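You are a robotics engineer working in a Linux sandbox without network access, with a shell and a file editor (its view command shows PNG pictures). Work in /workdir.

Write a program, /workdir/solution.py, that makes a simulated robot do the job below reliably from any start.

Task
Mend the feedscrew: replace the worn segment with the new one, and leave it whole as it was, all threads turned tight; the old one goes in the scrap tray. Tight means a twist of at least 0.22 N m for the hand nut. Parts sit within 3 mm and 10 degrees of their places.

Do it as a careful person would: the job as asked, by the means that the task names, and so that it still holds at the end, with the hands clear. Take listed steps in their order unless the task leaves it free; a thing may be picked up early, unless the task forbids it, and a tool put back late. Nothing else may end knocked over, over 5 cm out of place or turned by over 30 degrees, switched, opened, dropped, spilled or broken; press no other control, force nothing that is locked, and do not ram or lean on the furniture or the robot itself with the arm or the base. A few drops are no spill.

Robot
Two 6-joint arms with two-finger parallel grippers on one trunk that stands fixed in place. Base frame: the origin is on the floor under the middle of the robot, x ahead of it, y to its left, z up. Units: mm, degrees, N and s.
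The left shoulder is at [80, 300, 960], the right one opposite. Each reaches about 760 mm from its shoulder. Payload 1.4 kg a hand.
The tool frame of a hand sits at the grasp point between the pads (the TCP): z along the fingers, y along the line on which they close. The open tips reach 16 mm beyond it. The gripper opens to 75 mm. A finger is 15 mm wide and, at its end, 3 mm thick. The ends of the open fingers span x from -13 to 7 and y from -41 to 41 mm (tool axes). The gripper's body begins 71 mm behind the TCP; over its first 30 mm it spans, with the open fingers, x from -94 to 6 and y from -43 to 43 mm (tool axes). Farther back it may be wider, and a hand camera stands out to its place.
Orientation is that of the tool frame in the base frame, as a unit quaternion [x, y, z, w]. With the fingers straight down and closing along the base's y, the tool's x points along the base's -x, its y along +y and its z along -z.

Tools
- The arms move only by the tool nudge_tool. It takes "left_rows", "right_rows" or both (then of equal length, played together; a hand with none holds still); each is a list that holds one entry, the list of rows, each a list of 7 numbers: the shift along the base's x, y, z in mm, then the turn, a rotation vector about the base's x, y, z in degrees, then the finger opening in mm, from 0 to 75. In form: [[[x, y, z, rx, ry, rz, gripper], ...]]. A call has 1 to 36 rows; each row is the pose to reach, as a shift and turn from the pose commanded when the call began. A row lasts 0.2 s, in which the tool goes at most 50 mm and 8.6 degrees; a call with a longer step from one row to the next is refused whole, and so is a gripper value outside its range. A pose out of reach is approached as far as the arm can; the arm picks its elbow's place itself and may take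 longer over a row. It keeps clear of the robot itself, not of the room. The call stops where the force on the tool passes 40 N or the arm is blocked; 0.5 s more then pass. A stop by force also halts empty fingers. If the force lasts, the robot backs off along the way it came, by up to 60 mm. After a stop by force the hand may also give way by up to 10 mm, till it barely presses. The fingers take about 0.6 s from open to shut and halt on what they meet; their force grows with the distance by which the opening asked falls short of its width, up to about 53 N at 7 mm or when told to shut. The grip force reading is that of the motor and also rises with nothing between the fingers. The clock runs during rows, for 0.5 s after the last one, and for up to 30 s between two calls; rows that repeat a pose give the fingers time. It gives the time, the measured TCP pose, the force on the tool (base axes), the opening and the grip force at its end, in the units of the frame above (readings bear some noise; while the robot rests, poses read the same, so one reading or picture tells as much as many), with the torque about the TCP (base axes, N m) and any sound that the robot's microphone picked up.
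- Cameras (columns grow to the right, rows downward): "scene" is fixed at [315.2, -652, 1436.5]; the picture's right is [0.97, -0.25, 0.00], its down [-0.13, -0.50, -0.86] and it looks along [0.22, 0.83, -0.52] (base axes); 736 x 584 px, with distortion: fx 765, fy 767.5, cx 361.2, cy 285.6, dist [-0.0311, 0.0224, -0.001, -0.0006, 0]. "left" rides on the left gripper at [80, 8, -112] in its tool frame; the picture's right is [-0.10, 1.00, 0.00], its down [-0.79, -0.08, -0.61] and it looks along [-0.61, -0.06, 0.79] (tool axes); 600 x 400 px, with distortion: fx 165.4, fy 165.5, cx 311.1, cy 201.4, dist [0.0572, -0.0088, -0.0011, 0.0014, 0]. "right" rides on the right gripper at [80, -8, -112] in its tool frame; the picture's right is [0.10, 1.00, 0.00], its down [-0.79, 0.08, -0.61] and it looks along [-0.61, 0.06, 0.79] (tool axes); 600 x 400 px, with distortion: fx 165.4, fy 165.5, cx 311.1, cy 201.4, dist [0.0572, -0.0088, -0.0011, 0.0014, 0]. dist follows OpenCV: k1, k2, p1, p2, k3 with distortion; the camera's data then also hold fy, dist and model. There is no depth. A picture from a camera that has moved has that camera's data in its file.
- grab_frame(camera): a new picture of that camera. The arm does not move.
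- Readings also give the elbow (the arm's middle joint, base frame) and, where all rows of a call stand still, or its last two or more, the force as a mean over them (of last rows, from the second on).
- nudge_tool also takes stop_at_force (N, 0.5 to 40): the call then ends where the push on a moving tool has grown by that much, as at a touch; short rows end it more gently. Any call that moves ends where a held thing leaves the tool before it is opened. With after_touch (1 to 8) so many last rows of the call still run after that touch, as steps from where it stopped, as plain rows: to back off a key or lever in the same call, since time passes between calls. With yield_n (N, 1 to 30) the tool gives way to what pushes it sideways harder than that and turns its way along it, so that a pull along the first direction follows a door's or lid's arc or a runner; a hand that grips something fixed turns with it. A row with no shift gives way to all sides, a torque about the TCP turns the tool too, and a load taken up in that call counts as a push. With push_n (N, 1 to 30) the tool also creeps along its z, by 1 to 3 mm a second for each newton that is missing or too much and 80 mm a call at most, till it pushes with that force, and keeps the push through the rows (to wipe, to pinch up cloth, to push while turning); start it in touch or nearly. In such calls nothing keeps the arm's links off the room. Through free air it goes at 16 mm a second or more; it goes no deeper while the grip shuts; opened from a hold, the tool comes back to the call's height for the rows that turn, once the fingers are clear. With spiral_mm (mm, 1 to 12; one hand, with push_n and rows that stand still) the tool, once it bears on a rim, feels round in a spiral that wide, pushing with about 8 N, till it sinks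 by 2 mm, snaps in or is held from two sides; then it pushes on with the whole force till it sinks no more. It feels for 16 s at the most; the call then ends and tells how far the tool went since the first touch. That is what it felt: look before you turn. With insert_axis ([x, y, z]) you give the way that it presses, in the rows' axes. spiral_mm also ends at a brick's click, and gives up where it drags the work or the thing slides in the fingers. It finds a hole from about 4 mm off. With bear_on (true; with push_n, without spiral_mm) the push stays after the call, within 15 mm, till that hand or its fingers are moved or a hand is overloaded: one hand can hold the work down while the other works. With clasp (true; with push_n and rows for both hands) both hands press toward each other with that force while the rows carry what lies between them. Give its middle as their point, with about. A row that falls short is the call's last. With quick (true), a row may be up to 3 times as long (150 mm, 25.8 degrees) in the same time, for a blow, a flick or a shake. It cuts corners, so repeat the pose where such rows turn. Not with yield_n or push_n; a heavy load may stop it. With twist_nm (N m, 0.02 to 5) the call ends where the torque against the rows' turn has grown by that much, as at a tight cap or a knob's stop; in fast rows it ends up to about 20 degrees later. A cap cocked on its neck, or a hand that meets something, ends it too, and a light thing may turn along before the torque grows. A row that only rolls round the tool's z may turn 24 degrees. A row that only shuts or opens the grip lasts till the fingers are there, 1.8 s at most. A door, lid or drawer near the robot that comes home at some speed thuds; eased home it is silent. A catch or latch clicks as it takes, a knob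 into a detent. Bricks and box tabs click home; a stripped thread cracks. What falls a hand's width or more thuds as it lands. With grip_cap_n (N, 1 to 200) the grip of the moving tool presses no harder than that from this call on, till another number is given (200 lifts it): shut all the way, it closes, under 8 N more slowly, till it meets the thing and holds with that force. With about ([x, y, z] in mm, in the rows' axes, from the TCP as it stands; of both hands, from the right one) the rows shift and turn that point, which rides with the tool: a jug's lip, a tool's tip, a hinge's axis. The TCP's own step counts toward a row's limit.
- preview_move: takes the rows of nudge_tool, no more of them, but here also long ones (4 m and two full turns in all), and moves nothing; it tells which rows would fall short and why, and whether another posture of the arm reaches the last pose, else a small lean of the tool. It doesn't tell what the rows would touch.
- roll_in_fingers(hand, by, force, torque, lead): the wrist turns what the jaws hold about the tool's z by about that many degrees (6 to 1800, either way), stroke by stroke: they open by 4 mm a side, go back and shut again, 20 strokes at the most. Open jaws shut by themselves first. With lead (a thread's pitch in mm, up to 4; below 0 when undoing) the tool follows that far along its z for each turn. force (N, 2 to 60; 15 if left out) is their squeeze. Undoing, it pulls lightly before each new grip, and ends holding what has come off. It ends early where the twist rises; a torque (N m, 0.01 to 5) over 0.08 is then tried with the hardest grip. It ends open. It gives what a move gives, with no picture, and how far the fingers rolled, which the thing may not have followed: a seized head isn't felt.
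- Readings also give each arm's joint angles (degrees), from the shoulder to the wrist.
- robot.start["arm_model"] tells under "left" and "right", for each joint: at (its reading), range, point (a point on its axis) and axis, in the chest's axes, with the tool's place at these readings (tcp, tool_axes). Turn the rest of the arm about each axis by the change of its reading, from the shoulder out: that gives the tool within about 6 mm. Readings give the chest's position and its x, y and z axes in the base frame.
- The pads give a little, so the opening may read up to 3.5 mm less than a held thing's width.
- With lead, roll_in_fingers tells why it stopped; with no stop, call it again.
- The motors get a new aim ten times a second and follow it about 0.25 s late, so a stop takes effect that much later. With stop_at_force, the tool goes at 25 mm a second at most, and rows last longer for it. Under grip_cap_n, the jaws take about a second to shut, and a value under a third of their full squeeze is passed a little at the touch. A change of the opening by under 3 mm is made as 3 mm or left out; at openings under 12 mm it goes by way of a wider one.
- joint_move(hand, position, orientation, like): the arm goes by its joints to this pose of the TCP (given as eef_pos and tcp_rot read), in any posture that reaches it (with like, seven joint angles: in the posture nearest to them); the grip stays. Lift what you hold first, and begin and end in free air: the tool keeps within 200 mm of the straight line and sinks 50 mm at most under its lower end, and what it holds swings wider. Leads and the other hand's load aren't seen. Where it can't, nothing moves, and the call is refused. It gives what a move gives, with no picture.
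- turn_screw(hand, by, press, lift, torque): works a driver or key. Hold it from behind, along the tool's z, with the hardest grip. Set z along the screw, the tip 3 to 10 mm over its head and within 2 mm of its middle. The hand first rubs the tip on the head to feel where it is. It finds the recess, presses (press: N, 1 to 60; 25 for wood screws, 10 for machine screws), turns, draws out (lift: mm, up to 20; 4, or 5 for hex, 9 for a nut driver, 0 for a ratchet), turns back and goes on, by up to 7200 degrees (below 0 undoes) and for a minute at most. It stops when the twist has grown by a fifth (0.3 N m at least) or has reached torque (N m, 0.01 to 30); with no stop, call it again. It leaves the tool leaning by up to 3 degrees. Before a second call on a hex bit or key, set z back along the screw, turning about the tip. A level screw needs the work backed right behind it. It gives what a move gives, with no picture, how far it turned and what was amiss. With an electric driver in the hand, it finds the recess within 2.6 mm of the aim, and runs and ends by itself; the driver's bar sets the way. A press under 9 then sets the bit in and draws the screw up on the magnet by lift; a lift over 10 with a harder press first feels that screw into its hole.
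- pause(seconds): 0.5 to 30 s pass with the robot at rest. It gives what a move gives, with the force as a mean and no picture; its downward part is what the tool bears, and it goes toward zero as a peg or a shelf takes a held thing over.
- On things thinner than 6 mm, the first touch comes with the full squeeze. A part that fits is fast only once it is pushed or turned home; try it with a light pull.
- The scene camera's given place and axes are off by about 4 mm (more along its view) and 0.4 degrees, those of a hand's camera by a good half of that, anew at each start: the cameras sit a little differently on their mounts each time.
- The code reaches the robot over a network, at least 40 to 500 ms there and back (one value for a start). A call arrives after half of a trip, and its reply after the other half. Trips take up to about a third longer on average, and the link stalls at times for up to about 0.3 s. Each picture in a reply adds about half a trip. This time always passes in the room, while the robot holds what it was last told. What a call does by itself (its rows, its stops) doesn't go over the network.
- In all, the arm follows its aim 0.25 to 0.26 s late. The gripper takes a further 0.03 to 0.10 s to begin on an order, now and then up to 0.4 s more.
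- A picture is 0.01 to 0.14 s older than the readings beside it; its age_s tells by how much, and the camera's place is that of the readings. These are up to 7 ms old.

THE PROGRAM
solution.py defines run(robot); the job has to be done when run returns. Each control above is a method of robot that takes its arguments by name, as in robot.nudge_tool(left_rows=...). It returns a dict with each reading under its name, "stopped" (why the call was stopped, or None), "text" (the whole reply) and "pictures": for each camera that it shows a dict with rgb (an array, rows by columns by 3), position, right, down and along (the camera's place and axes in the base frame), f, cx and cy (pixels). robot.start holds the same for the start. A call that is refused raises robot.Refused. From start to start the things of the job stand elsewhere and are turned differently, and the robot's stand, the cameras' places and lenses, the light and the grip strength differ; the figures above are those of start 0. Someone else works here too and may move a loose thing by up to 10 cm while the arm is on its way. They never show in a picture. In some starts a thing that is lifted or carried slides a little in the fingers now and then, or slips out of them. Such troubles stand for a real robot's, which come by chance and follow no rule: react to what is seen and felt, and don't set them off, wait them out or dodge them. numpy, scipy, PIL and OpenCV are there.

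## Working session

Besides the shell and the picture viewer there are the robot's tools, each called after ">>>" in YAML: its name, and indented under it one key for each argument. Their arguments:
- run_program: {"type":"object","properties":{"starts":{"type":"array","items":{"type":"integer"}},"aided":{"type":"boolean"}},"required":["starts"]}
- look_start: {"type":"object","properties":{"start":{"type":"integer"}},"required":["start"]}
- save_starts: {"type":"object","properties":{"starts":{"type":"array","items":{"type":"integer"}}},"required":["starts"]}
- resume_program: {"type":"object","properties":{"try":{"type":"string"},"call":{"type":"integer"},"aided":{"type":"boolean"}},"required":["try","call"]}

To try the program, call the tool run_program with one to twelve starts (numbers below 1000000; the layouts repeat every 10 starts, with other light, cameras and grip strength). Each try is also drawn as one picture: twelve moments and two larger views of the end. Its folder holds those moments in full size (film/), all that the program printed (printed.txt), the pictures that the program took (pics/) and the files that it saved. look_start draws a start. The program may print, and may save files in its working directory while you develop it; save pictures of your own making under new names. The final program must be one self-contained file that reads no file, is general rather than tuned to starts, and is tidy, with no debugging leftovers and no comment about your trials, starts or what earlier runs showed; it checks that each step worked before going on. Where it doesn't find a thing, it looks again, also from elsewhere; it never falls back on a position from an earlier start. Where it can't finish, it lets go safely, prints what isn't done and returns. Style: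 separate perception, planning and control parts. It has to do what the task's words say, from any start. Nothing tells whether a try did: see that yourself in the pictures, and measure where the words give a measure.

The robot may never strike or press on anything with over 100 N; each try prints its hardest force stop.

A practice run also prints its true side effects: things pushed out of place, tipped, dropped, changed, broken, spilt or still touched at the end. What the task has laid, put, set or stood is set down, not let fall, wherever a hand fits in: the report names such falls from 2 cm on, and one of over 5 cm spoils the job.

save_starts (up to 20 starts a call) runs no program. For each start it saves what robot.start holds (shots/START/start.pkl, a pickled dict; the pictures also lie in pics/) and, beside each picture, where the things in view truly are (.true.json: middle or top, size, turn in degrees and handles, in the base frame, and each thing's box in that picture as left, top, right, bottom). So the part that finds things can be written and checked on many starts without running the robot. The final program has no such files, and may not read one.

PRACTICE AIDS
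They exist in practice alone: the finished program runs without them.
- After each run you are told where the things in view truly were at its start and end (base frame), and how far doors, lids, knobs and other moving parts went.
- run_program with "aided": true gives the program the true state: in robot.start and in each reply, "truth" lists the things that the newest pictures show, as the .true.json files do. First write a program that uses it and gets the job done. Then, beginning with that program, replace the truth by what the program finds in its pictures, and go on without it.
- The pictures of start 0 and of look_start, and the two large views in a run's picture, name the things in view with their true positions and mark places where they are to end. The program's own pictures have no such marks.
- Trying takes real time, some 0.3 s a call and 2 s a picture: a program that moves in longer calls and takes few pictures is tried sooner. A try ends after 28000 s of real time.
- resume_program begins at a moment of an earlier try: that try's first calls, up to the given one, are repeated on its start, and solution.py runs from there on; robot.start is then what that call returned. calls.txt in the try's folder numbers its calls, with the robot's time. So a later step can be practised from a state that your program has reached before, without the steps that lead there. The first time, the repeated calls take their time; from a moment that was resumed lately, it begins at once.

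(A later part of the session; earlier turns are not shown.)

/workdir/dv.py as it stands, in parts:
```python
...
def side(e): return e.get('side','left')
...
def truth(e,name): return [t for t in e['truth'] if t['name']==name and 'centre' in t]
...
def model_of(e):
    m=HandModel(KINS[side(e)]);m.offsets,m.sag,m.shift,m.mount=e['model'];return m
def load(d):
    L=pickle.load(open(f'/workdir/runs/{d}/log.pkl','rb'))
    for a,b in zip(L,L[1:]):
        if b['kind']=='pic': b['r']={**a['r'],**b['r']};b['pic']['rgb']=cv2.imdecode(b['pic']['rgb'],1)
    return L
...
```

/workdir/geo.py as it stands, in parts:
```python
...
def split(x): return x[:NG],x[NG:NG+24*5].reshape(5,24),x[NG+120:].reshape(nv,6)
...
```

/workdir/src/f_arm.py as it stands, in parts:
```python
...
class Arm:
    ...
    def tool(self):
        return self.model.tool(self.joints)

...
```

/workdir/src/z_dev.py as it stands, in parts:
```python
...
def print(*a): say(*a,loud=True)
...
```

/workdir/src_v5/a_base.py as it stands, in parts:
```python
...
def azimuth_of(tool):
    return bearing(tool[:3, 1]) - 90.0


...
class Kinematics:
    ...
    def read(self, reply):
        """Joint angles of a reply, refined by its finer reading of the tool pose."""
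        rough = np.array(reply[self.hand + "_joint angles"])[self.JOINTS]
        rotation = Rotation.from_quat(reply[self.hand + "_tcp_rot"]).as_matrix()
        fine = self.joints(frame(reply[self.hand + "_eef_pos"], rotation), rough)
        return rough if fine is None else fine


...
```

>>> run_program:
  starts: [4310,5721,6832,7943,8054,9165,10276,11387,12498,13509]

```text
start 4310: the program ran to its end; ended at 1116 s after 442 calls; force stops 0; side effects: none; picture: runs/045_start4310/film.png
truly, at the start (base frame, mm): mandrel middle [530.0, 226.0, 826.0], turned -134.0 degrees; segment middle [530.0, 226.0, 782.0], turned -134.0 degrees; segment middle [516.0, 381.0, 754.0], turned -58.0 degrees; segment middle [530.0, 226.0, 839.0], turned -134.0 degrees; segment middle [530.0, 226.0, 867.0], turned -134.0 degrees; end collar middle [530.0, 226.0, 889.0], turned -134.0 degrees; hand nut middle [530.0, 226.0, 909.0], turned -134.0 degrees; worn segment middle [530.0, 226.0, 810.0], turned -134.0 degrees; scrap tray top [606.0, -64.0, 744.0], turned -53.0 degrees; lab beaker middle [550.0, -460.0, 917.0], turned -90.0 degrees; green plug middle [707.0, 435.0, 747.0], turned -180.0 degrees; yellow plug middle [749.0, 427.0, 747.0], turned 0.0 degrees; scrap tray middle [606.0, -64.0, 754.0], turned -53.0 degrees; top left counter drawer middle [622.0, -520.0, 744.0], slid to 0.0 (shut 0.0, open 445.0); lab bottle middle [720.0, -350.0, 938.0], turned -90.0 degrees
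truly, at the end (base frame, mm): mandrel middle [530.0, 226.0, 826.0], turned -134.0 degrees; segment middle [530.0, 225.0, 782.0], turned -134.0 degrees; segment middle [530.0, 226.0, 810.0], turned -135.0 degrees; segment middle [530.0, 226.0, 839.0], turned -135.0 degrees; segment middle [530.0, 225.0, 867.0], turned -135.0 degrees; end collar middle [530.0, 225.0, 889.0], turned -134.0 degrees; hand nut middle [530.0, 226.0, 909.0], turned 64.0 degrees; worn segment middle [605.0, -70.0, 758.0], turned -161.0 degrees; scrap tray top [604.0, -66.0, 744.0], turned -52.0 degrees; lab beaker middle [550.0, -460.0, 917.0], turned -90.0 degrees; cap middle [720.0, -350.0, 999.0], turned -90.0 degrees; lab bottle middle [720.0, -350.0, 938.0], turned -90.0 degrees
truly, parts that move: top left counter drawer slides from 0 (shut) to 445 (open) mm: 0 at the start, 0 to 0 on the way, 0 at the end
The feedscrew is mended.

start 5721: the program ran to its end; ended at 1056 s after 440 calls; force stops 0; side effects: none; picture: runs/045_start5721/film.png
truly, at the start (base frame, mm): mandrel middle [517.0, 212.0, 826.0], turned -93.0 degrees; segment middle [517.0, 212.0, 782.0], turned -93.0 degrees; segment middle [536.0, 382.0, 754.0], turned -64.0 degrees; segment middle [517.0, 212.0, 839.0], turned -93.0 degrees; segment middle [517.0, 212.0, 867.0], turned -93.0 degrees; end collar middle [517.0, 212.0, 889.0], turned -93.0 degrees; hand nut middle [517.0, 212.0, 909.0], turned -93.0 degrees; worn segment middle [517.0, 212.0, 810.0], turned -93.0 degrees; scrap tray top [621.0, 6.0, 744.0], turned -83.0 degrees; lab beaker middle [550.0, -460.0, 917.0], turned -90.0 degrees; green plug middle [707.0, 435.0, 747.0], turned -180.0 degrees; scrap tray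 middle [621.0, 6.0, 754.0], turned -83.0 degrees; top left counter drawer middle [622.0, -520.0, 744.0], slid to 0.0 (shut 0.0, open 445.0); yellow plug middle [749.0, 427.0, 747.0], turned 0.0 degrees; lab bottle middle [720.0, -350.0, 938.0], turned -90.0 degrees; cap middle [720.0, -350.0, 999.0], turned -90.0 degrees
truly, at the end (base frame, mm): mandrel middle [517.0, 212.0, 826.0], turned -93.0 degrees; segment middle [517.0, 212.0, 782.0], turned -94.0 degrees; segment middle [517.0, 212.0, 810.0], turned -95.0 degrees; segment middle [518.0, 212.0, 839.0], turned -95.0 degrees; segment middle [518.0, 212.0, 867.0], turned -94.0 degrees; end collar middle [518.0, 212.0, 889.0], turned -92.0 degrees; hand nut middle [517.0, 212.0, 909.0], turned 112.0 degrees; worn segment middle [622.0, 3.0, 758.0], turned -129.0 degrees; scrap tray top [621.0, 6.0, 744.0], turned -83.0 degrees; lab beaker middle [550.0, -460.0, 917.0], turned -90.0 degrees; cap middle [720.0, -350.0, 999.0], turned -90.0 degrees; lab bottle middle [720.0, -350.0, 938.0], turned -90.0 degrees
truly, parts that move: top left counter drawer slides from 0 (shut) to 445 (open) mm: 0 at the start, 0 to 0 on the way, 0 at the end
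Trouble: the segment 3 has slid in the fingers.
The feedscrew is mended.

start 6832: the program ran to its end; ended at 998 s after 413 calls; force stops 0; side effects: none; picture: runs/045_start6832/film.png
truly, at the start (base frame, mm): mandrel middle [426.0, 221.0, 826.0], turned -58.0 degrees; segment middle [426.0, 221.0, 782.0], turned -58.0 degrees; segment middle [331.0, 330.0, 754.0], turned 175.0 degrees; segment middle [426.0, 221.0, 839.0], turned -58.0 degrees; segment middle [426.0, 221.0, 867.0], turned -58.0 degrees; end collar middle [426.0, 221.0, 889.0], turned -58.0 degrees; hand nut middle [426.0, 221.0, 909.0], turned -58.0 degrees; worn segment middle [426.0, 221.0, 810.0], turned -58.0 degrees; scrap tray top [508.0, -3.0, 744.0], turned -62.0 degrees; lab beaker middle [450.0, -460.0, 917.0], turned -90.0 degrees; cap middle [620.0, -350.0, 999.0], turned -90.0 degrees; top left counter drawer middle [522.0, -520.0, 744.0], slid to 0.0 (shut 0.0, open 445.0); lab bottle middle [620.0, -350.0, 938.0], turned -90.0 degrees; green plug middle [607.0, 435.0, 747.0], turned -180.0 degrees
truly, at the end (base frame, mm): mandrel middle [426.0, 221.0, 826.0], turned -58.0 degrees; segment middle [426.0, 221.0, 782.0], turned -58.0 degrees; segment middle [426.0, 221.0, 810.0], turned 122.0 degrees; segment middle [426.0, 220.0, 839.0], turned -58.0 degrees; segment middle [426.0, 220.0, 867.0], turned -57.0 degrees; end collar middle [426.0, 220.0, 889.0], turned -58.0 degrees; hand nut middle [426.0, 221.0, 909.0], turned 158.0 degrees; worn segment middle [509.0, -6.0, 758.0], turned -61.0 degrees; scrap tray top [508.0, -3.0, 744.0], turned -62.0 degrees; lab beaker middle [450.0, -460.0, 917.0], turned -90.0 degrees; cap middle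 [620.0, -350.0, 999.0], turned -90.0 degrees; top left counter drawer middle [522.0, -520.0, 744.0], slid to 0.0 (shut 0.0, open 445.0); lab bottle middle [620.0, -350.0, 938.0], turned -90.0 degrees; green plug middle [607.0, 435.0, 747.0], turned -180.0 degrees
truly, parts that move: top left counter drawer slides from 0 (shut) to 445 (open) mm: 0 at the start, 0 to 0 on the way, 0 at the end
The feedscrew is mended.

start 7943: the program ran to its end; ended at 984 s after 420 calls; force stops 0; side effects: none; picture: runs/045_start7943/film.png
truly, at the start (base frame, mm): mandrel middle [482.0, 56.0, 826.0], turned -77.0 degrees; segment middle [482.0, 56.0, 782.0], turned -77.0 degrees; segment middle [330.0, 147.0, 754.0], turned -33.0 degrees; segment middle [482.0, 56.0, 839.0], turned -77.0 degrees; segment middle [482.0, 56.0, 867.0], turned -77.0 degrees; end collar middle [482.0, 56.0, 889.0], turned -77.0 degrees; hand nut middle [482.0, 56.0, 909.0], turned -77.0 degrees; worn segment middle [482.0, 56.0, 810.0], turned -77.0 degrees; scrap tray top [538.0, -131.0, 744.0], turned -61.0 degrees; scrap tray middle [538.0, -131.0, 754.0], turned -61.0 degrees; green plug middle [607.0, 385.0, 747.0], turned -180.0 degrees; lab bottle middle [620.0, -400.0, 938.0], turned -90.0 degrees; lab beaker middle [450.0, -510.0, 917.0], turned -90.0 degrees; yellow plug middle [649.0, 377.0, 747.0], turned 0.0 degrees; cap middle [620.0, -400.0, 999.0], turned -90.0 degrees; top left counter drawer middle [522.0, -570.0, 744.0], slid to 0.0 (shut 0.0, open 445.0)
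truly, at the end (base frame, mm): mandrel middle [482.0, 56.0, 826.0], turned -77.0 degrees; segment middle [482.0, 56.0, 782.0], turned -77.0 degrees; segment middle [482.0, 56.0, 810.0], turned -80.0 degrees; segment middle [482.0, 56.0, 839.0], turned -78.0 degrees; segment middle [482.0, 56.0, 867.0], turned -80.0 degrees; end collar middle [482.0, 55.0, 889.0], turned -76.0 degrees; hand nut middle [482.0, 56.0, 909.0], turned 117.0 degrees; worn segment middle [540.0, -134.0, 758.0], turned -64.0 degrees; scrap tray top [538.0, -132.0, 744.0], turned -60.0 degrees; lab beaker middle [450.0, -510.0, 917.0], turned -90.0 degrees; cap middle [620.0, -400.0, 999.0], turned -90.0 degrees; lab bottle middle [620.0, -400.0, 938.0], turned -90.0 degrees; scrap tray middle [538.0, -132.0, 754.0], turned -60.0 degrees; green plug middle [607.0, 385.0, 747.0], turned -180.0 degrees; yellow plug middle [649.0, 377.0, 747.0], turned 0.0 degrees
truly, parts that move: top left counter drawer slides from 0 (shut) to 445 (open) mm: 0 at the start, 0 to 0 on the way, 0 at the end
The feedscrew is mended.

start 8054: the program ran to its end; ended at 1023 s after 430 calls; force stops 0; side effects: none; picture: runs/045_start8054/film.png
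truly, at the start (base frame, mm): mandrel middle [517.0, 151.0, 826.0], turned -110.0 degrees; segment middle [517.0, 151.0, 782.0], turned -110.0 degrees; segment middle [347.0, 271.0, 754.0], turned -40.0 degrees; segment middle [517.0, 151.0, 839.0], turned -110.0 degrees; segment middle [517.0, 151.0, 867.0], turned -110.0 degrees; end collar middle [517.0, 151.0, 889.0], turned -110.0 degrees; hand nut middle [517.0, 151.0, 909.0], turned -110.0 degrees; worn segment middle [517.0, 151.0, 810.0], turned -110.0 degrees; scrap tray top [567.0, -25.0, 744.0], turned -86.0 degrees; green plug middle [607.0, 385.0, 747.0], turned -180.0 degrees; lab bottle middle [620.0, -400.0, 938.0], turned -90.0 degrees; lab beaker middle [450.0, -510.0, 917.0], turned -90.0 degrees; yellow plug middle [649.0, 377.0, 747.0], turned 0.0 degrees; scrap tray middle [567.0, -25.0, 754.0], turned -86.0 degrees; cap middle [620.0, -400.0, 999.0], turned -90.0 degrees; top left counter drawer middle [522.0, -570.0, 744.0], slid to 0.0 (shut 0.0, open 445.0)
truly, at the end (base frame, mm): mandrel middle [517.0, 151.0, 826.0], turned -110.0 degrees; segment middle [517.0, 151.0, 782.0], turned -110.0 degrees; segment middle [517.0, 151.0, 810.0], turned -109.0 degrees; segment middle [517.0, 151.0, 839.0], turned -111.0 degrees; segment middle [517.0, 151.0, 867.0], turned -111.0 degrees; end collar middle [517.0, 151.0, 889.0], turned -110.0 degrees; hand nut middle [517.0, 151.0, 909.0], turned 86.0 degrees; worn segment middle [568.0, -29.0, 758.0], turned -139.0 degrees; scrap tray top [567.0, -25.0, 744.0], turned -86.0 degrees; lab beaker middle [450.0, -510.0, 917.0], turned -90.0 degrees; cap middle [620.0, -400.0, 999.0], turned -90.0 degrees; lab bottle middle [620.0, -400.0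, 938.0], turned -90.0 degrees; green plug middle [607.0, 385.0, 747.0], turned -180.0 degrees; yellow plug middle [649.0, 377.0, 747.0], turned 0.0 degrees; top left counter drawer middle [522.0, -570.0, 744.0], slid to 0.0 (shut 0.0, open 445.0)
truly, parts that move: top left counter drawer slides from 0 (shut) to 445 (open) mm: 0 at the start, 0 to 0 on the way, 0 at the end
The feedscrew is mended.

start 9165: the program ran to its end; ended at 1160 s after 490 calls; force stops 0; side effects: none; picture: runs/045_start9165/film.png
truly, at the start (base frame, mm): mandrel middle [493.0, 38.0, 826.0], turned -124.0 degrees; segment middle [493.0, 38.0, 782.0], turned -124.0 degrees; segment middle [376.0, 230.0, 754.0], turned -62.0 degrees; segment middle [493.0, 38.0, 839.0], turned -124.0 degrees; segment middle [493.0, 38.0, 867.0], turned -124.0 degrees; end collar middle [493.0, 38.0, 889.0], turned -124.0 degrees; hand nut middle [493.0, 38.0, 909.0], turned -124.0 degrees; worn segment middle [493.0, 38.0, 810.0], turned -124.0 degrees; scrap tray top [556.0, -192.0, 744.0], turned -59.0 degrees; green plug middle [657.0, 335.0, 747.0], turned -180.0 degrees; scrap tray middle [556.0, -192.0, 754.0], turned -59.0 degrees; lab beaker middle [500.0, -560.0, 917.0], turned -90.0 degrees; yellow plug middle [699.0, 327.0, 747.0], turned 0.0 degrees; lab bottle middle [670.0, -450.0, 938.0], turned -90.0 degrees; leak tester middle [469.0, 708.0, 768.0], turned -90.0 degrees; top left counter drawer middle [572.0, -620.0, 744.0], slid to 0.0 (shut 0.0, open 445.0)
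truly, at the end (base frame, mm): mandrel middle [493.0, 38.0, 826.0], turned -124.0 degrees; segment middle [493.0, 39.0, 782.0], turned -124.0 degrees; segment middle [493.0, 39.0, 810.0], turned -124.0 degrees; segment middle [493.0, 39.0, 839.0], turned -123.0 degrees; segment middle [493.0, 38.0, 867.0], turned -122.0 degrees; end collar middle [493.0, 38.0, 889.0], turned -125.0 degrees; hand nut middle [493.0, 38.0, 909.0], turned -176.0 degrees; worn segment middle [558.0, -195.0, 758.0], turned -180.0 degrees; scrap tray top [556.0, -192.0, 744.0], turned -59.0 degrees; lab beaker middle [500.0, -560.0, 917.0], turned -90.0 degrees; scrap tray middle [556.0, -192.0, 754.0], turned -59.0 degrees; lab bottle middle [670.0, -450.0, 938.0], turned -90.0 degrees; green plug middle [657.0, 335.0, 747.0], turned -180.0 degrees
truly, parts that move: top left counter drawer slides from 0 (shut) to 445 (open) mm: 0 at the start, 0 to 0 on the way, 0 at the end
The feedscrew is mended.

start 10276: the program ran to its end; ended at 1045 s after 463 calls; force stops 0; side effects: none; picture: runs/045_start10276/film.png
truly, at the start (base frame, mm): mandrel middle [498.0, 225.0, 826.0], turned -102.0 degrees; segment middle [498.0, 225.0, 782.0], turned -102.0 degrees; segment middle [523.0, 367.0, 754.0], turned -76.0 degrees; segment middle [498.0, 225.0, 839.0], turned -102.0 degrees; segment middle [498.0, 225.0, 867.0], turned -102.0 degrees; end collar middle [498.0, 225.0, 889.0], turned -102.0 degrees; hand nut middle [498.0, 225.0, 909.0], turned -102.0 degrees; worn segment middle [498.0, 225.0, 810.0], turned -102.0 degrees; scrap tray top [508.0, 44.0, 744.0], turned -89.0 degrees; lab beaker middle [450.0, -460.0, 917.0], turned -90.0 degrees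; cap middle [620.0, -350.0, 999.0], turned -90.0 degrees; lab bottle middle [620.0, -350.0, 938.0], turned -90.0 degrees; top left counter drawer middle [522.0, -520.0, 744.0], slid to 0.0 (shut 0.0, open 445.0); scrap tray middle [508.0, 44.0, 754.0], turned -89.0 degrees; green plug middle [607.0, 435.0, 747.0], turned -180.0 degrees
truly, at the end (base frame, mm): mandrel middle [498.0, 225.0, 826.0], turned -102.0 degrees; segment middle [498.0, 225.0, 782.0], turned -102.0 degrees; segment middle [498.0, 225.0, 810.0], turned -102.0 degrees; segment middle [498.0, 225.0, 839.0], turned -108.0 degrees; segment middle [498.0, 225.0, 867.0], turned -107.0 degrees; end collar middle [498.0, 225.0, 889.0], turned -104.0 degrees; hand nut middle [498.0, 225.0, 909.0], turned 89.0 degrees; worn segment middle [512.0, 41.0, 758.0], turned -138.0 degrees; scrap tray top [508.0, 44.0, 744.0], turned -89.0 degrees; lab beaker middle [450.0, -460.0, 917.0], turned -90.0 degrees; cap middle [620.0, -350.0, 999.0], turned -90.0 degrees; lab bottle middle [620.0, -350.0, 938.0], turned -90.0 degrees; top left counter drawer middle [522.0, -520.0, 744.0], slid to 0.0 (shut 0.0, open 445.0); scrap tray middle [508.0, 44.0, 754.0], turned -89.0 degrees; green plug middle [607.0, 435.0, 747.0], turned -180.0 degrees
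truly, parts that move: top left counter drawer slides from 0 (shut) to 445 (open) mm: 0 at the start, 0 to 0 on the way, 0 at the end
Trouble: the segment 4 slipped out of the fingers.
Trouble: the end collar does not go down the shaft.
The feedscrew is mended.

start 11387: the program ran to its end; ended at 1110 s after 412 calls; force stops 0; side effects: none; picture: runs/045_start11387/film.png
truly, at the start (base frame, mm): mandrel middle [514.0, 114.0, 826.0], turned -38.0 degrees; segment middle [514.0, 114.0, 782.0], turned -38.0 degrees; segment middle [340.0, 171.0, 754.0], turned -28.0 degrees; segment middle [514.0, 114.0, 839.0], turned -38.0 degrees; segment middle [514.0, 114.0, 867.0], turned -38.0 degrees; end collar middle [514.0, 114.0, 889.0], turned -38.0 degrees; hand nut middle [514.0, 114.0, 909.0], turned -38.0 degrees; worn segment middle [514.0, 114.0, 810.0], turned -38.0 degrees; scrap tray top [527.0, -98.0, 744.0], turned -125.0 degrees; lab beaker middle [450.0, -460.0, 917.0], turned -90.0 degrees; cap middle [620.0, -350.0, 999.0], turned -90.0 degrees; top left counter drawer middle [522.0, -520.0, 744.0], slid to 0.0 (shut 0.0, open 445.0); lab bottle middle [620.0, -350.0, 938.0], turned -90.0 degrees; green plug middle [607.0, 435.0, 747.0], turned -180.0 degrees
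truly, at the end (base frame, mm): mandrel middle [514.0, 114.0, 826.0], turned -38.0 degrees; segment middle [514.0, 114.0, 782.0], turned -38.0 degrees; segment middle [515.0, 114.0, 810.0], turned -41.0 degrees; segment middle [515.0, 114.0, 839.0], turned -39.0 degrees; segment middle [515.0, 114.0, 867.0], turned -37.0 degrees; end collar middle [515.0, 113.0, 889.0], turned -38.0 degrees; hand nut middle [514.0, 114.0, 909.0], turned -71.0 degrees; worn segment middle [528.0, -99.0, 758.0], turned -51.0 degrees; scrap tray top [527.0, -98.0, 744.0], turned -125.0 degrees; lab beaker middle [450.0, -460.0, 917.0], turned -90.0 degrees; cap middle [620.0, -350.0, 999.0], turned -90.0 degrees; top left counter drawer middle [522.0, -520.0, 744.0], slid to 0.0 (shut 0.0, open 445.0); lab bottle middle [620.0, -350.0, 938.0], turned -90.0 degrees; green plug middle [607.0, 435.0, 747.0], turned -180.0 degrees
truly, parts that move: top left counter drawer slides from 0 (shut) to 445 (open) mm: 0 at the start, 0 to 0 on the way, 0 at the end
The feedscrew is mended.

start 12498: the program ran to its end; ended at 1085 s after 441 calls; force stops 0; side effects: none; picture: runs/045_start12498/film.png
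truly, at the start (base frame, mm): mandrel middle [495.0, 71.0, 826.0], turned -120.0 degrees; segment middle [495.0, 71.0, 782.0], turned -120.0 degrees; segment middle [435.0, 284.0, 754.0], turned -43.0 degrees; segment middle [495.0, 71.0, 839.0], turned -120.0 degrees; segment middle [495.0, 71.0, 867.0], turned -120.0 degrees; end collar middle [495.0, 71.0, 889.0], turned -120.0 degrees; hand nut middle [495.0, 71.0, 909.0], turned -120.0 degrees; worn segment middle [495.0, 71.0, 810.0], turned -120.0 degrees; scrap tray top [590.0, -153.0, 744.0], turned -67.0 degrees; green plug middle [657.0, 335.0, 747.0], turned -180.0 degrees; lab beaker middle [500.0, -560.0, 917.0], turned -90.0 degrees; yellow plug middle [699.0, 327.0, 747.0], turned 0.0 degrees; scrap tray middle [590.0, -153.0, 754.0], turned -67.0 degrees; lab bottle middle [670.0, -450.0, 938.0], turned -90.0 degrees; top left counter drawer middle [572.0, -620.0, 744.0], slid to 0.0 (shut 0.0, open 445.0); leak tester middle [469.0, 708.0, 768.0], turned -90.0 degrees
truly, at the end (base frame, mm): mandrel middle [495.0, 71.0, 826.0], turned -120.0 degrees; segment middle [495.0, 71.0, 782.0], turned -120.0 degrees; segment middle [495.0, 71.0, 810.0], turned -121.0 degrees; segment middle [496.0, 71.0, 839.0], turned -121.0 degrees; segment middle [495.0, 71.0, 867.0], turned -119.0 degrees; end collar middle [496.0, 71.0, 889.0], turned -120.0 degrees; hand nut middle [495.0, 71.0, 909.0], turned 79.0 degrees; worn segment middle [589.0, -157.0, 758.0], turned -179.0 degrees; scrap tray top [590.0, -153.0, 744.0], turned -67.0 degrees; lab beaker middle [500.0, -560.0, 917.0], turned -90.0 degrees; lab bottle middle [670.0, -450.0, 938.0], turned -90.0 degrees; scrap tray middle [590.0, -153.0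, 754.0], turned -67.0 degrees; green plug middle [657.0, 335.0, 747.0], turned -180.0 degrees
truly, parts that move: top left counter drawer slides from 0 (shut) to 445 (open) mm: 0 at the start, 0 to 0 on the way, 0 at the end
The feedscrew is mended.

start 13509: the program ran to its end; ended at 1010 s after 424 calls; force stops 0; side effects: none; picture: runs/045_start13509/film.png
truly, at the start (base frame, mm): mandrel middle [486.0, 59.0, 826.0], turned -53.0 degrees; segment middle [486.0, 59.0, 782.0], turned -53.0 degrees; segment middle [384.0, 207.0, 754.0], turned -74.0 degrees; segment middle [486.0, 59.0, 839.0], turned -53.0 degrees; segment middle [486.0, 59.0, 867.0], turned -53.0 degrees; end collar middle [486.0, 59.0, 889.0], turned -53.0 degrees; hand nut middle [486.0, 59.0, 909.0], turned -53.0 degrees; worn segment middle [486.0, 59.0, 810.0], turned -53.0 degrees; scrap tray top [464.0, -129.0, 744.0], turned -127.0 degrees; scrap tray middle [464.0, -129.0, 754.0], turned -127.0 degrees; green plug middle [607.0, 335.0, 747.0], turned -180.0 degrees; yellow plug middle [649.0, 327.0, 747.0], turned 0.0 degrees; lab bottle middle [620.0, -450.0, 938.0], turned -90.0 degrees; lab beaker middle [450.0, -560.0, 917.0], turned -90.0 degrees; cap middle [620.0, -450.0, 999.0], turned -90.0 degrees; top left counter drawer middle [522.0, -620.0, 744.0], slid to 0.0 (shut 0.0, open 445.0)
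truly, at the end (base frame, mm): mandrel middle [486.0, 59.0, 826.0], turned -53.0 degrees; segment middle [486.0, 59.0, 782.0], turned -53.0 degrees; segment middle [486.0, 59.0, 810.0], turned -55.0 degrees; segment middle [485.0, 59.0, 839.0], turned -61.0 degrees; segment middle [485.0, 60.0, 867.0], turned -55.0 degrees; end collar middle [485.0, 60.0, 889.0], turned -51.0 degrees; hand nut middle [486.0, 59.0, 909.0], turned 135.0 degrees; worn segment middle [466.0, -132.0, 758.0], turned -71.0 degrees; scrap tray top [464.0, -129.0, 744.0], turned -127.0 degrees; lab beaker middle [450.0, -560.0, 917.0], turned -90.0 degrees; cap middle [620.0, -450.0, 999.0], turned -90.0 degrees; lab bottle middle [620.0, -450.0, 938.0], turned -90.0 degrees; scrap tray middle [464.0, -129.0, 754.0], turned -127.0 degrees; green plug middle [607.0, 335.0, 747.0], turned -180.0 degrees; yellow plug middle [649.0, 327.0, 747.0], turned 0.0 degrees
truly, parts that move: top left counter drawer slides from 0 (shut) to 445 (open) mm: 0 at the start, 0 to 0 on the way, 0 at the end
The feedscrew is mended.
```

```bash
cd /workdir
cat dv.py; cat > t35.py <<'E'
"""final nut yaw offsets in aided runs"""
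from dv import *
for d in sorted(glob.glob('runs/0[34]*_start*')):
    try: L=pickle.load(open(d+'/log.pkl','rb'))
    except Exception: continue
    T=[e for e in L if e.get('truth') and truth(e,'hand nut') and truth(e,'mandrel')]
    if len(L)<380 or not T: continue
    e=T[-1];n=truth(e,'hand nut')[0];m=truth(e,'mandrel')[0]
    pu=[l.split('pull up')[1].strip() for l in open(d+'/printed.txt') if 'pull up' in l]
    print(d[5:],round((n['yaw']-m['yaw'])%360),n['centre'][2],n['tilt'],pu[-2:])
E
python t35.py
```

```text
import pickle,glob,sys,time
exec(''.join(open(f).read() for f in sorted(glob.glob('/workdir/src/[a-y]_*.py'))))
from cam import pics,zoom,grid
np.set_printoptions(linewidth=220,suppress=True,precision=1)
START=pickle.load(open('/workdir/shots/4/start.pkl','rb'));KINS={h:Kinematics(START,h) for h in('left','right')};KIN=KINS['left']
def side(e): return e.get('side','left')
def mkview(e): return View(e['pic'],KINS[side(e)].read(e['r']),e['r'][side(e)+'_width'])
def truth(e,name): return [t for t in e['truth'] if t['name']==name and 'centre' in t]
def dots(im,uv,box,s,col,flip=True):
    for u in uv:
        x=((u-box[:2])*s+(s-1)/2)
        if flip: x=np.array(im.shape[1::-1])-1-x
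        cv2.circle(im,tuple(np.int32(x*16)),20,col,-1,cv2.LINE_AA,4)
    return im
def show(p,v,pose,edges,box,s=3,gamma=.8):
    box=np.array(box,int);im=zoom(p,box,s,flip=True,gamma=gamma)
    dots(im,v.project(carry(pose,edges.points)),box,s,(0,255,0));bad=np.abs(edges.misfit(v,pose))>.7
    return dots(im,edges.pixels[bad],box,s,(0,0,255))
def model_of(e):
    m=HandModel(KINS[side(e)]);m.offsets,m.sag,m.shift,m.mount=e['model'];return m
def load(d):
    L=pickle.load(open(f'/workdir/runs/{d}/log.pkl','rb'))
    for a,b in zip(L,L[1:]):
        if b['kind']=='pic': b['r']={**a['r'],**b['r']};b['pic']['rgb']=cv2.imdecode(b['pic']['rgb'],1)
    return L
def try_view(d,name,m,opening=75.):
    """view of a picture saved by a try, joints from its camera data"""
    import json
    j=json.load(open(f'/workdir/runs/{d}/pics/{name}.json'));j['rgb']=cv2.imread(f'/workdir/runs/{d}/pics/{name}.png')[:,:,::-1].copy()
    C=frame(j['position'],Rotation.from_matrix(np.array([j['right'],j['down'],j['along']]).T).as_matrix())
    T=C@inverse(m.usual_mount);q=m.kinematics.joints(T,[-bearing(T[:3,3]-[60,300,0]),15,110,35,90,0])
    return j,View(j,q,opening)
030_start40 203 909.0 0 ['True (3.5, 0.5) 157.3']
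030_start41 206 909.0 0 ['True (3.0, 0.47) 157.3']
030_start42 201 909.0 0 ['True (3.2, 0.56) 157.3']
030_start43 197 909.0 0 ['True (3.0, 0.52) 157.3']
030_start44 201 909.0 0 ['True (2.8, 0.43) 157.3']
030_start45 197 909.0 0 ['True (3.0, 0.52) 157.3']
030_start46 201 909.0 0 ['True (3.2, 0.49) 157.3']
030_start47 319 909.0 0 ['True (2.9, 0.44) 157.3']
030_start48 304 909.0 0 ['True (3.4, 0.5) 157.3']
030_start49 193 909.0 0 ['True (3.1, 0.47) 157.3']
033_start103 199 909.0 0 ['True (3.2, 0.45) 157.3']
033_start109 202 909.0 0 ['True (2.8, 0.46) 157.3']
034_start103 227 924.0 0 []
035_start109 210 909.0 0 ['True (3.2, 0.53) 157.3']
039_start50 314 909.0 0 ['True (2.8, 0.46) 157.3']
039_start51 205 909.0 0 ['True (3.3, 0.64) 157.3']
039_start52 218 909.0 0 ['True (2.9, 0.47) 157.3']
039_start53 196 909.0 0 ['True (2.8, 0.5) 157.3']
039_start54 51 909.0 0 ['False (-0.7, 0.08) 159.4', 'True (3.0, 0.72) 157.3']
039_start55 197 909.0 0 ['True (3.6, 0.62) 157.3']
039_start56 200 909.0 0 ['True (2.7, 0.58) 157.3']
039_start57 203 909.0 0 ['True (2.7, 0.45) 157.3']
039_start58 188 909.0 0 ['True (2.9, 0.55) 157.3']
039_start59 195 909.0 0 ['True (2.8, 0.48) 157.3']
041_start60 198 909.0 0 ['True (2.8, 0.44) 157.3']
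041_start61 210 909.0 0 ['True (2.8, 0.46) 157.3']
041_start62 322 909.0 0 ['True (2.9, 0.58) 157.3']
041_start63 193 909.0 0 ['True (2.8, 0.45) 157.3']
041_start64 324 909.0 0 ['True (2.8, 0.49) 157.3']
041_start65 308 909.0 0 ['True (2.9, 0.5) 157.3']
041_start66 213 909.0 0 ['True (2.9, 0.48) 157.3']
041_start67 85 909.0 0 ['True (3.0, 0.59) 157.3']
041_start68 195 909.0 0 ['True (3.0, 0.57) 157.3']
041_start69 198 909.0 0 ['True (3.3, 0.56) 157.3']
043_start70 201 909.0 0 ['True (2.9, 0.58) 157.3']
043_start71 201 909.0 0 ['True (3.4, 0.47) 157.3']
043_start72 213 909.0 0 ['True (3.4, 0.51) 157.3']
043_start73 196 909.0 0 ['True (3.2, 0.5) 157.3']
043_start74 190 909.0 0 ['True (2.9, 0.6) 157.3']
043_start75 183 909.0 0 ['False (2.4, 0.22) 157.3', 'True (3.5, 0.67) 157.2']
043_start76 204 909.0 0 ['True (2.8, 0.48) 157.3']
043_start77 210 909.0 0 ['True (3.0, 0.6) 157.3']
043_start78 206 909.0 0 ['True (3.2, 0.47) 157.3']
043_start79 325 909.0 0 ['True (3.3, 0.53) 157.3']
```

```bash
cd /workdir && cat > t36.py <<'E'
"""last tightening calls: true nut yaw, hand azimuth, twist"""
from dv import *
for d in sys.argv[1:]:
    L=[e for e in pickle.load(open(f'runs/{d}/log.pkl','rb')) if e['kind']!='pic' and side(e)=='left']
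    idx=[i for i,e in enumerate(L) if 34<e['r']['left_width']<39 and not e['held']]
    last=idx[-1];print(d)
    out=[]
    for e in L[last-12:last+3]:
        T=model_of(e).tool(KIN.read(e['r']))
        n=truth(e,'hand nut') if e.get('truth') else [];m=truth(e,'mandrel') if e.get('truth') else []
        y=f"{(n[0]['yaw']-m[0]['yaw'])%360:.0f}" if n and m else '?'
        out.append(f"[az{azimuth_of(T):.0f} w{e['r']['left_width']:.0f} M{e['r']['left_moment'][2]:.2f} y{y}]")
    print(' '.join(out))
E
python t36.py 039_start52 043_start72 041_start66 043_start79 041_start64 041_start67 043_start75 039_start58 030_start48
```

```text
039_start52
[az-71 w37 M-0.08 y234] [az-71 w56 M-0.01 y234] [az48 w56 M-0.02 y234] [az49 w37 M-0.06 y234] [az44 w37 M-0.15 y232] [az45 w56 M-0.07 y232] [az14 w56 M0.05 y232] [az14 w36 M0.18 y232] [az11 w36 M0.30 y229] [az7 w36 M0.35 y225] [az3 w36 M0.42 y221] [az-0 w36 M0.47 y218] [az-0 w36 M-0.13 y218] [az0 w74 M-0.07 y218] [az-12 w74 M0.03 y218]
043_start72
[az-72 w37 M0.09 y245] [az-72 w56 M0.02 y245] [az47 w56 M-0.03 y245] [az48 w37 M-0.05 y245] [az29 w37 M-0.01 y226] [az29 w56 M-0.04 y226] [az13 w56 M0.07 y226] [az13 w36 M0.05 y226] [az11 w36 M0.26 y223] [az7 w36 M0.30 y220] [az3 w36 M0.37 y216] [az-0 w36 M0.51 y213] [az0 w36 M-0.18 y213] [az0 w75 M-0.13 y213] [az-12 w75 M0.04 y213]
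041_start66
[az50 w37 M-0.05 y11] [az-69 w37 M0.11 y251] [az-69 w56 M0.01 y251] [az50 w56 M-0.05 y251] [az50 w37 M-0.04 y251] [az20 w37 M-0.03 y223] [az20 w56 M-0.04 y223] [az16 w56 M0.06 y223] [az16 w36 M0.07 y223] [az13 w36 M0.34 y221] [az10 w36 M0.33 y217] [az6 w36 M0.48 y214] [az6 w36 M-0.27 y214] [az6 w75 M0.01 y213] [az-9 w75 M0.07 y213]
043_start79
[az-89 w56 M0.01 y8] [az30 w56 M-0.04 y8] [az30 w37 M0.01 y8] [az2 w37 M-0.02 y338] [az2 w56 M-0.02 y338] [az-4 w56 M0.07 y338] [az-4 w56 M-0.03 y338] [az-4 w37 M0.03 y338] [az-7 w37 M0.44 y336] [az-10 w37 M0.39 y332] [az-14 w37 M0.53 y328] [az-17 w37 M0.53 y325] [az-17 w37 M-0.16 y325] [az-17 w75 M-0.06 y325] [az-29 w75 M0.04 y325]
041_start64
[az-78 w37 M0.19 y356] [az-78 w56 M-0.03 y356] [az42 w56 M-0.03 y356] [az42 w37 M-0.04 y356] [az23 w37 M-0.05 y337] [az23 w56 M-0.05 y337] [az8 w56 M0.02 y337] [az8 w37 M0.12 y337] [az5 w37 M0.27 y334] [az1 w37 M0.28 y331] [az-2 w37 M0.38 y328] [az-6 w37 M0.49 y324] [az-6 w37 M-0.15 y324] [az-6 w75 M-0.02 y324] [az-17 w75 M0.05 y324]
041_start67
[az38 w56 M-0.01 y118] [az38 w37 M-0.07 y118] [az25 w37 M-0.03 y105] [az25 w56 M-0.03 y105] [az3 w56 M0.06 y105] [az3 w37 M0.09 y105] [az-0 w37 M0.20 y102] [az-4 w37 M0.26 y98] [az-7 w37 M0.32 y95] [az-10 w37 M0.41 y92] [az-15 w37 M0.50 y88] [az-18 w37 M0.59 y85] [az-18 w37 M-0.10 y85] [az-18 w75 M-0.09 y85] [az-22 w75 M0.06 y85]
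043_start75
[az-48 w37 M0.27 y195] [az-52 w37 M0.19 y191] [az-56 w37 M0.22 y187] [az-60 w37 M0.24 y183] [az-61 w56 M0.09 y183] [az29 w56 M-0.02 y183] [az30 w37 M0.07 y183] [az29 w37 M-0.07 y183] [az28 w56 M-0.02 y183] [az-6 w56 M0.08 y183] [az-6 w37 M0.14 y183] [az-7 w37 M0.67 y183] [az-6 w37 M-0.11 y183] [az-6 w75 M-0.01 y183] [az-31 w75 M0.04 y183]
039_start58
[az32 w56 M-0.05 y230] [az33 w37 M-0.02 y230] [az11 w37 M-0.05 y208] [az11 w55 M-0.07 y208] [az-2 w55 M0.07 y208] [az-2 w37 M0.01 y208] [az-5 w37 M0.22 y205] [az-8 w37 M0.33 y202] [az-12 w37 M0.32 y198] [az-16 w37 M0.42 y195] [az-20 w37 M0.45 y191] [az-23 w37 M0.55 y188] [az-23 w37 M-0.11 y188] [az-24 w75 M-0.03 y188] [az-27 w75 M0.05 y188]
030_start48
[az-86 w56 M0.02 y344] [az33 w56 M-0.04 y344] [az33 w37 M-0.04 y344] [az8 w37 M-0.09 y320] [az8 w56 M-0.02 y320] [az-2 w56 M0.08 y320] [az-2 w36 M0.04 y320] [az-5 w36 M0.33 y318] [az-8 w36 M0.27 y315] [az-12 w36 M0.32 y311] [az-16 w36 M0.36 y307] [az-19 w36 M0.50 y304] [az-19 w36 M-0.16 y304] [az-19 w75 M0.03 y304] [az-27 w75 M0.04 y304]
```

View /workdir/runs/045_start10276/film.png

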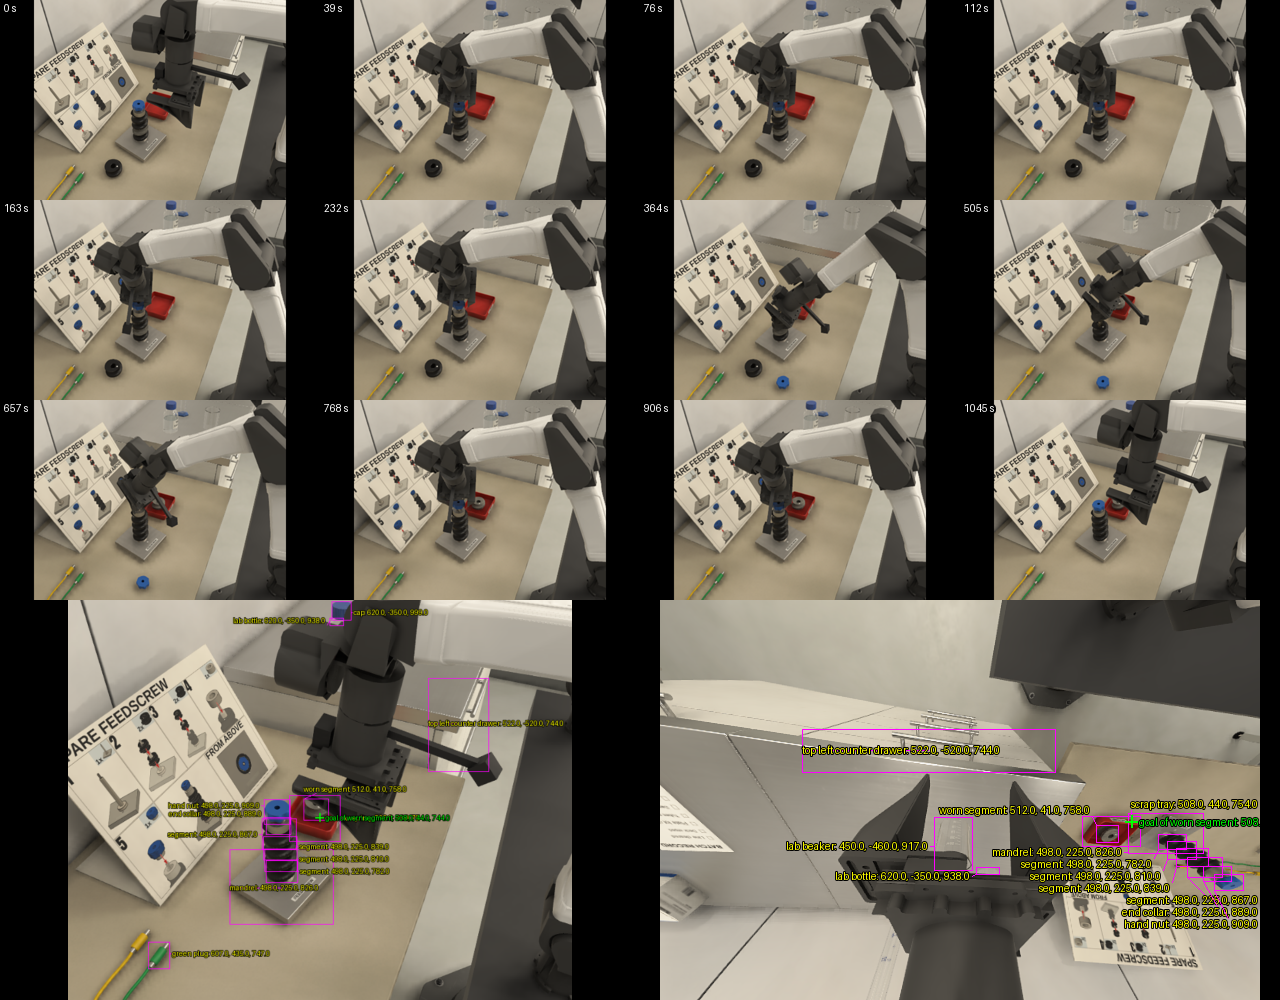

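```bash
cd /workdir; cmp solution.py runs/045_start13509/solution.py && cmp solution.py runs/044_start110/solution.py && echo same; grep -n "^import\|^from\|print(" solution.py; grep -n -i "trial\|earlier run\|start [0-9]\|layout\|truth\|aided\|debug" solution.py; grep -n "#" solution.py | grep -v "=====" | cut -c1-150
```

```text
same
11:import copy
12:import itertools
13:from dataclasses import dataclass
15:import cv2
16:import numpy as np
17:from scipy.ndimage import gaussian_filter1d, map_coordinates
18:from scipy.spatial.transform import Rotation
2081:                print(f"Trouble: {trouble}.")
2091:                print(f"Trouble: {trouble}.")
2112:    print("Not done: " + "; ".join(undone) + "." if undone else "The feedscrew is mended.")
21:# Dimensions and geometry
24:TABLE = 740.0                 # height of the bench
25:FARTHEST = 710.0              # no arm reaches a thing that stands farther ahead
27:STACK_FOOT, SHOULDER, STUD_TOP = 28.0, 155.0, 172.0     # over the mandrel's underside
32:NUT_LOOSE, NUT_PITCH = NUT_SEAT + 8.0, 1.25     # the nut's height at the start of its thread
138:    LEAST_ELBOW = 22.0      # a straighter arm misreads the force on its tool
225:# Perception: pictures, shapes and edge fitting
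385:# Perception: the loose parts
402:    keyed = False           # whether its turn about its axis matters
403:    first_yaws = ()         # the turns from which a fit begins; none if its turn does not show
404:    tolerance = 0.7         # pixels by which a true edge may differ from the model's
405:    share_on_shaft = 0.35   # the least share of its edges that shows when it sits on the shaft
406:    seating = 3.0           # how near its seat it is taken to be home when it sinks no more
407:    width_play = 3.0        # by how much the fingers may shut further on a good grip
408:    least_tilt = 35.0       # the least tilt of the fingers at which they hold it steadily
660:# Perception: the mandrel, the free table and the hand's calibration
667:# Straight edges of an open finger in the tool's frame: both ends, and the side of the free air.
881:# Planning
884:FINGER_CORNER = np.array([7.0, 0.0, 16.0])      # lowest point of the tilted fingers (tool frame)
886:HOVER = 65.0                                    # height over a grasp from which the table is viewed
887:ENTRY = STUD_TOP + 8.0                          # height at which a part passes over the stud
888:FLAT_END = SHOULDER - 8.0                       # height below which the shaft guides a part
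893:# Views of the mandrel for the calibration: azimuth from outward, tilt, distance back, height.
905:    where: str              # "stack", "table", "hand", "tray" or "lost"
906:    seat: float = 0.0       # height of its place over the mandrel's underside
907:    level: float = 0.0      # the height that it has while on the stack
942:    MARGIN = 3.5            # degrees left to each joint's limit
945:    TRUNK = [-40, 10], [126, 86]        # heights over the arm's base, and the camera's least distance ahead
946:    # The gripper as balls in the tool's frame: x, y, z and radius.
1227:# Control
1243:    STIFFNESS = np.array([80.0, 80, 80, 10, 10, 10])        # N m per radian
1250:        self.slack = np.array([0.26, 0.76, 0.58, 0.58, 0.42, 0.36])     # how far friction lets a joint trail
1289:                self.commanded = self.kinematics.pose(self.joints)      # as the robot has it after a stop
1379:    TWISTS = (0, 0, 6, -6, 0, 12, -12, 0)       # tried one after the other where a part stalls
1387:        self.grip = None        # the held part's pose in the tool's frame as it was gripped
1504:        ahead = -2.2 * sense * heading(azimuth_of(self.tool))       # a push downward draws the soft hand back
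1518:            if on_flat and stalls:      # the shaft stands where it holds the part
1737:    RELEASED = 56.0                     # opening at which the fingers pass round the nut
1738:    TIGHT_LAG, TIGHT_TWIST = 2.7, 0.42  # how far the soft arm trails, and what it reads, at a tight nut
1821:# The job
1842:    # ---- taking and leaving parts -----------------------------------------------------
1943:    # ---- the steps --------------------------------------------------------------------
2038:    # ---- when a step fails ------------------------------------------------------------
```

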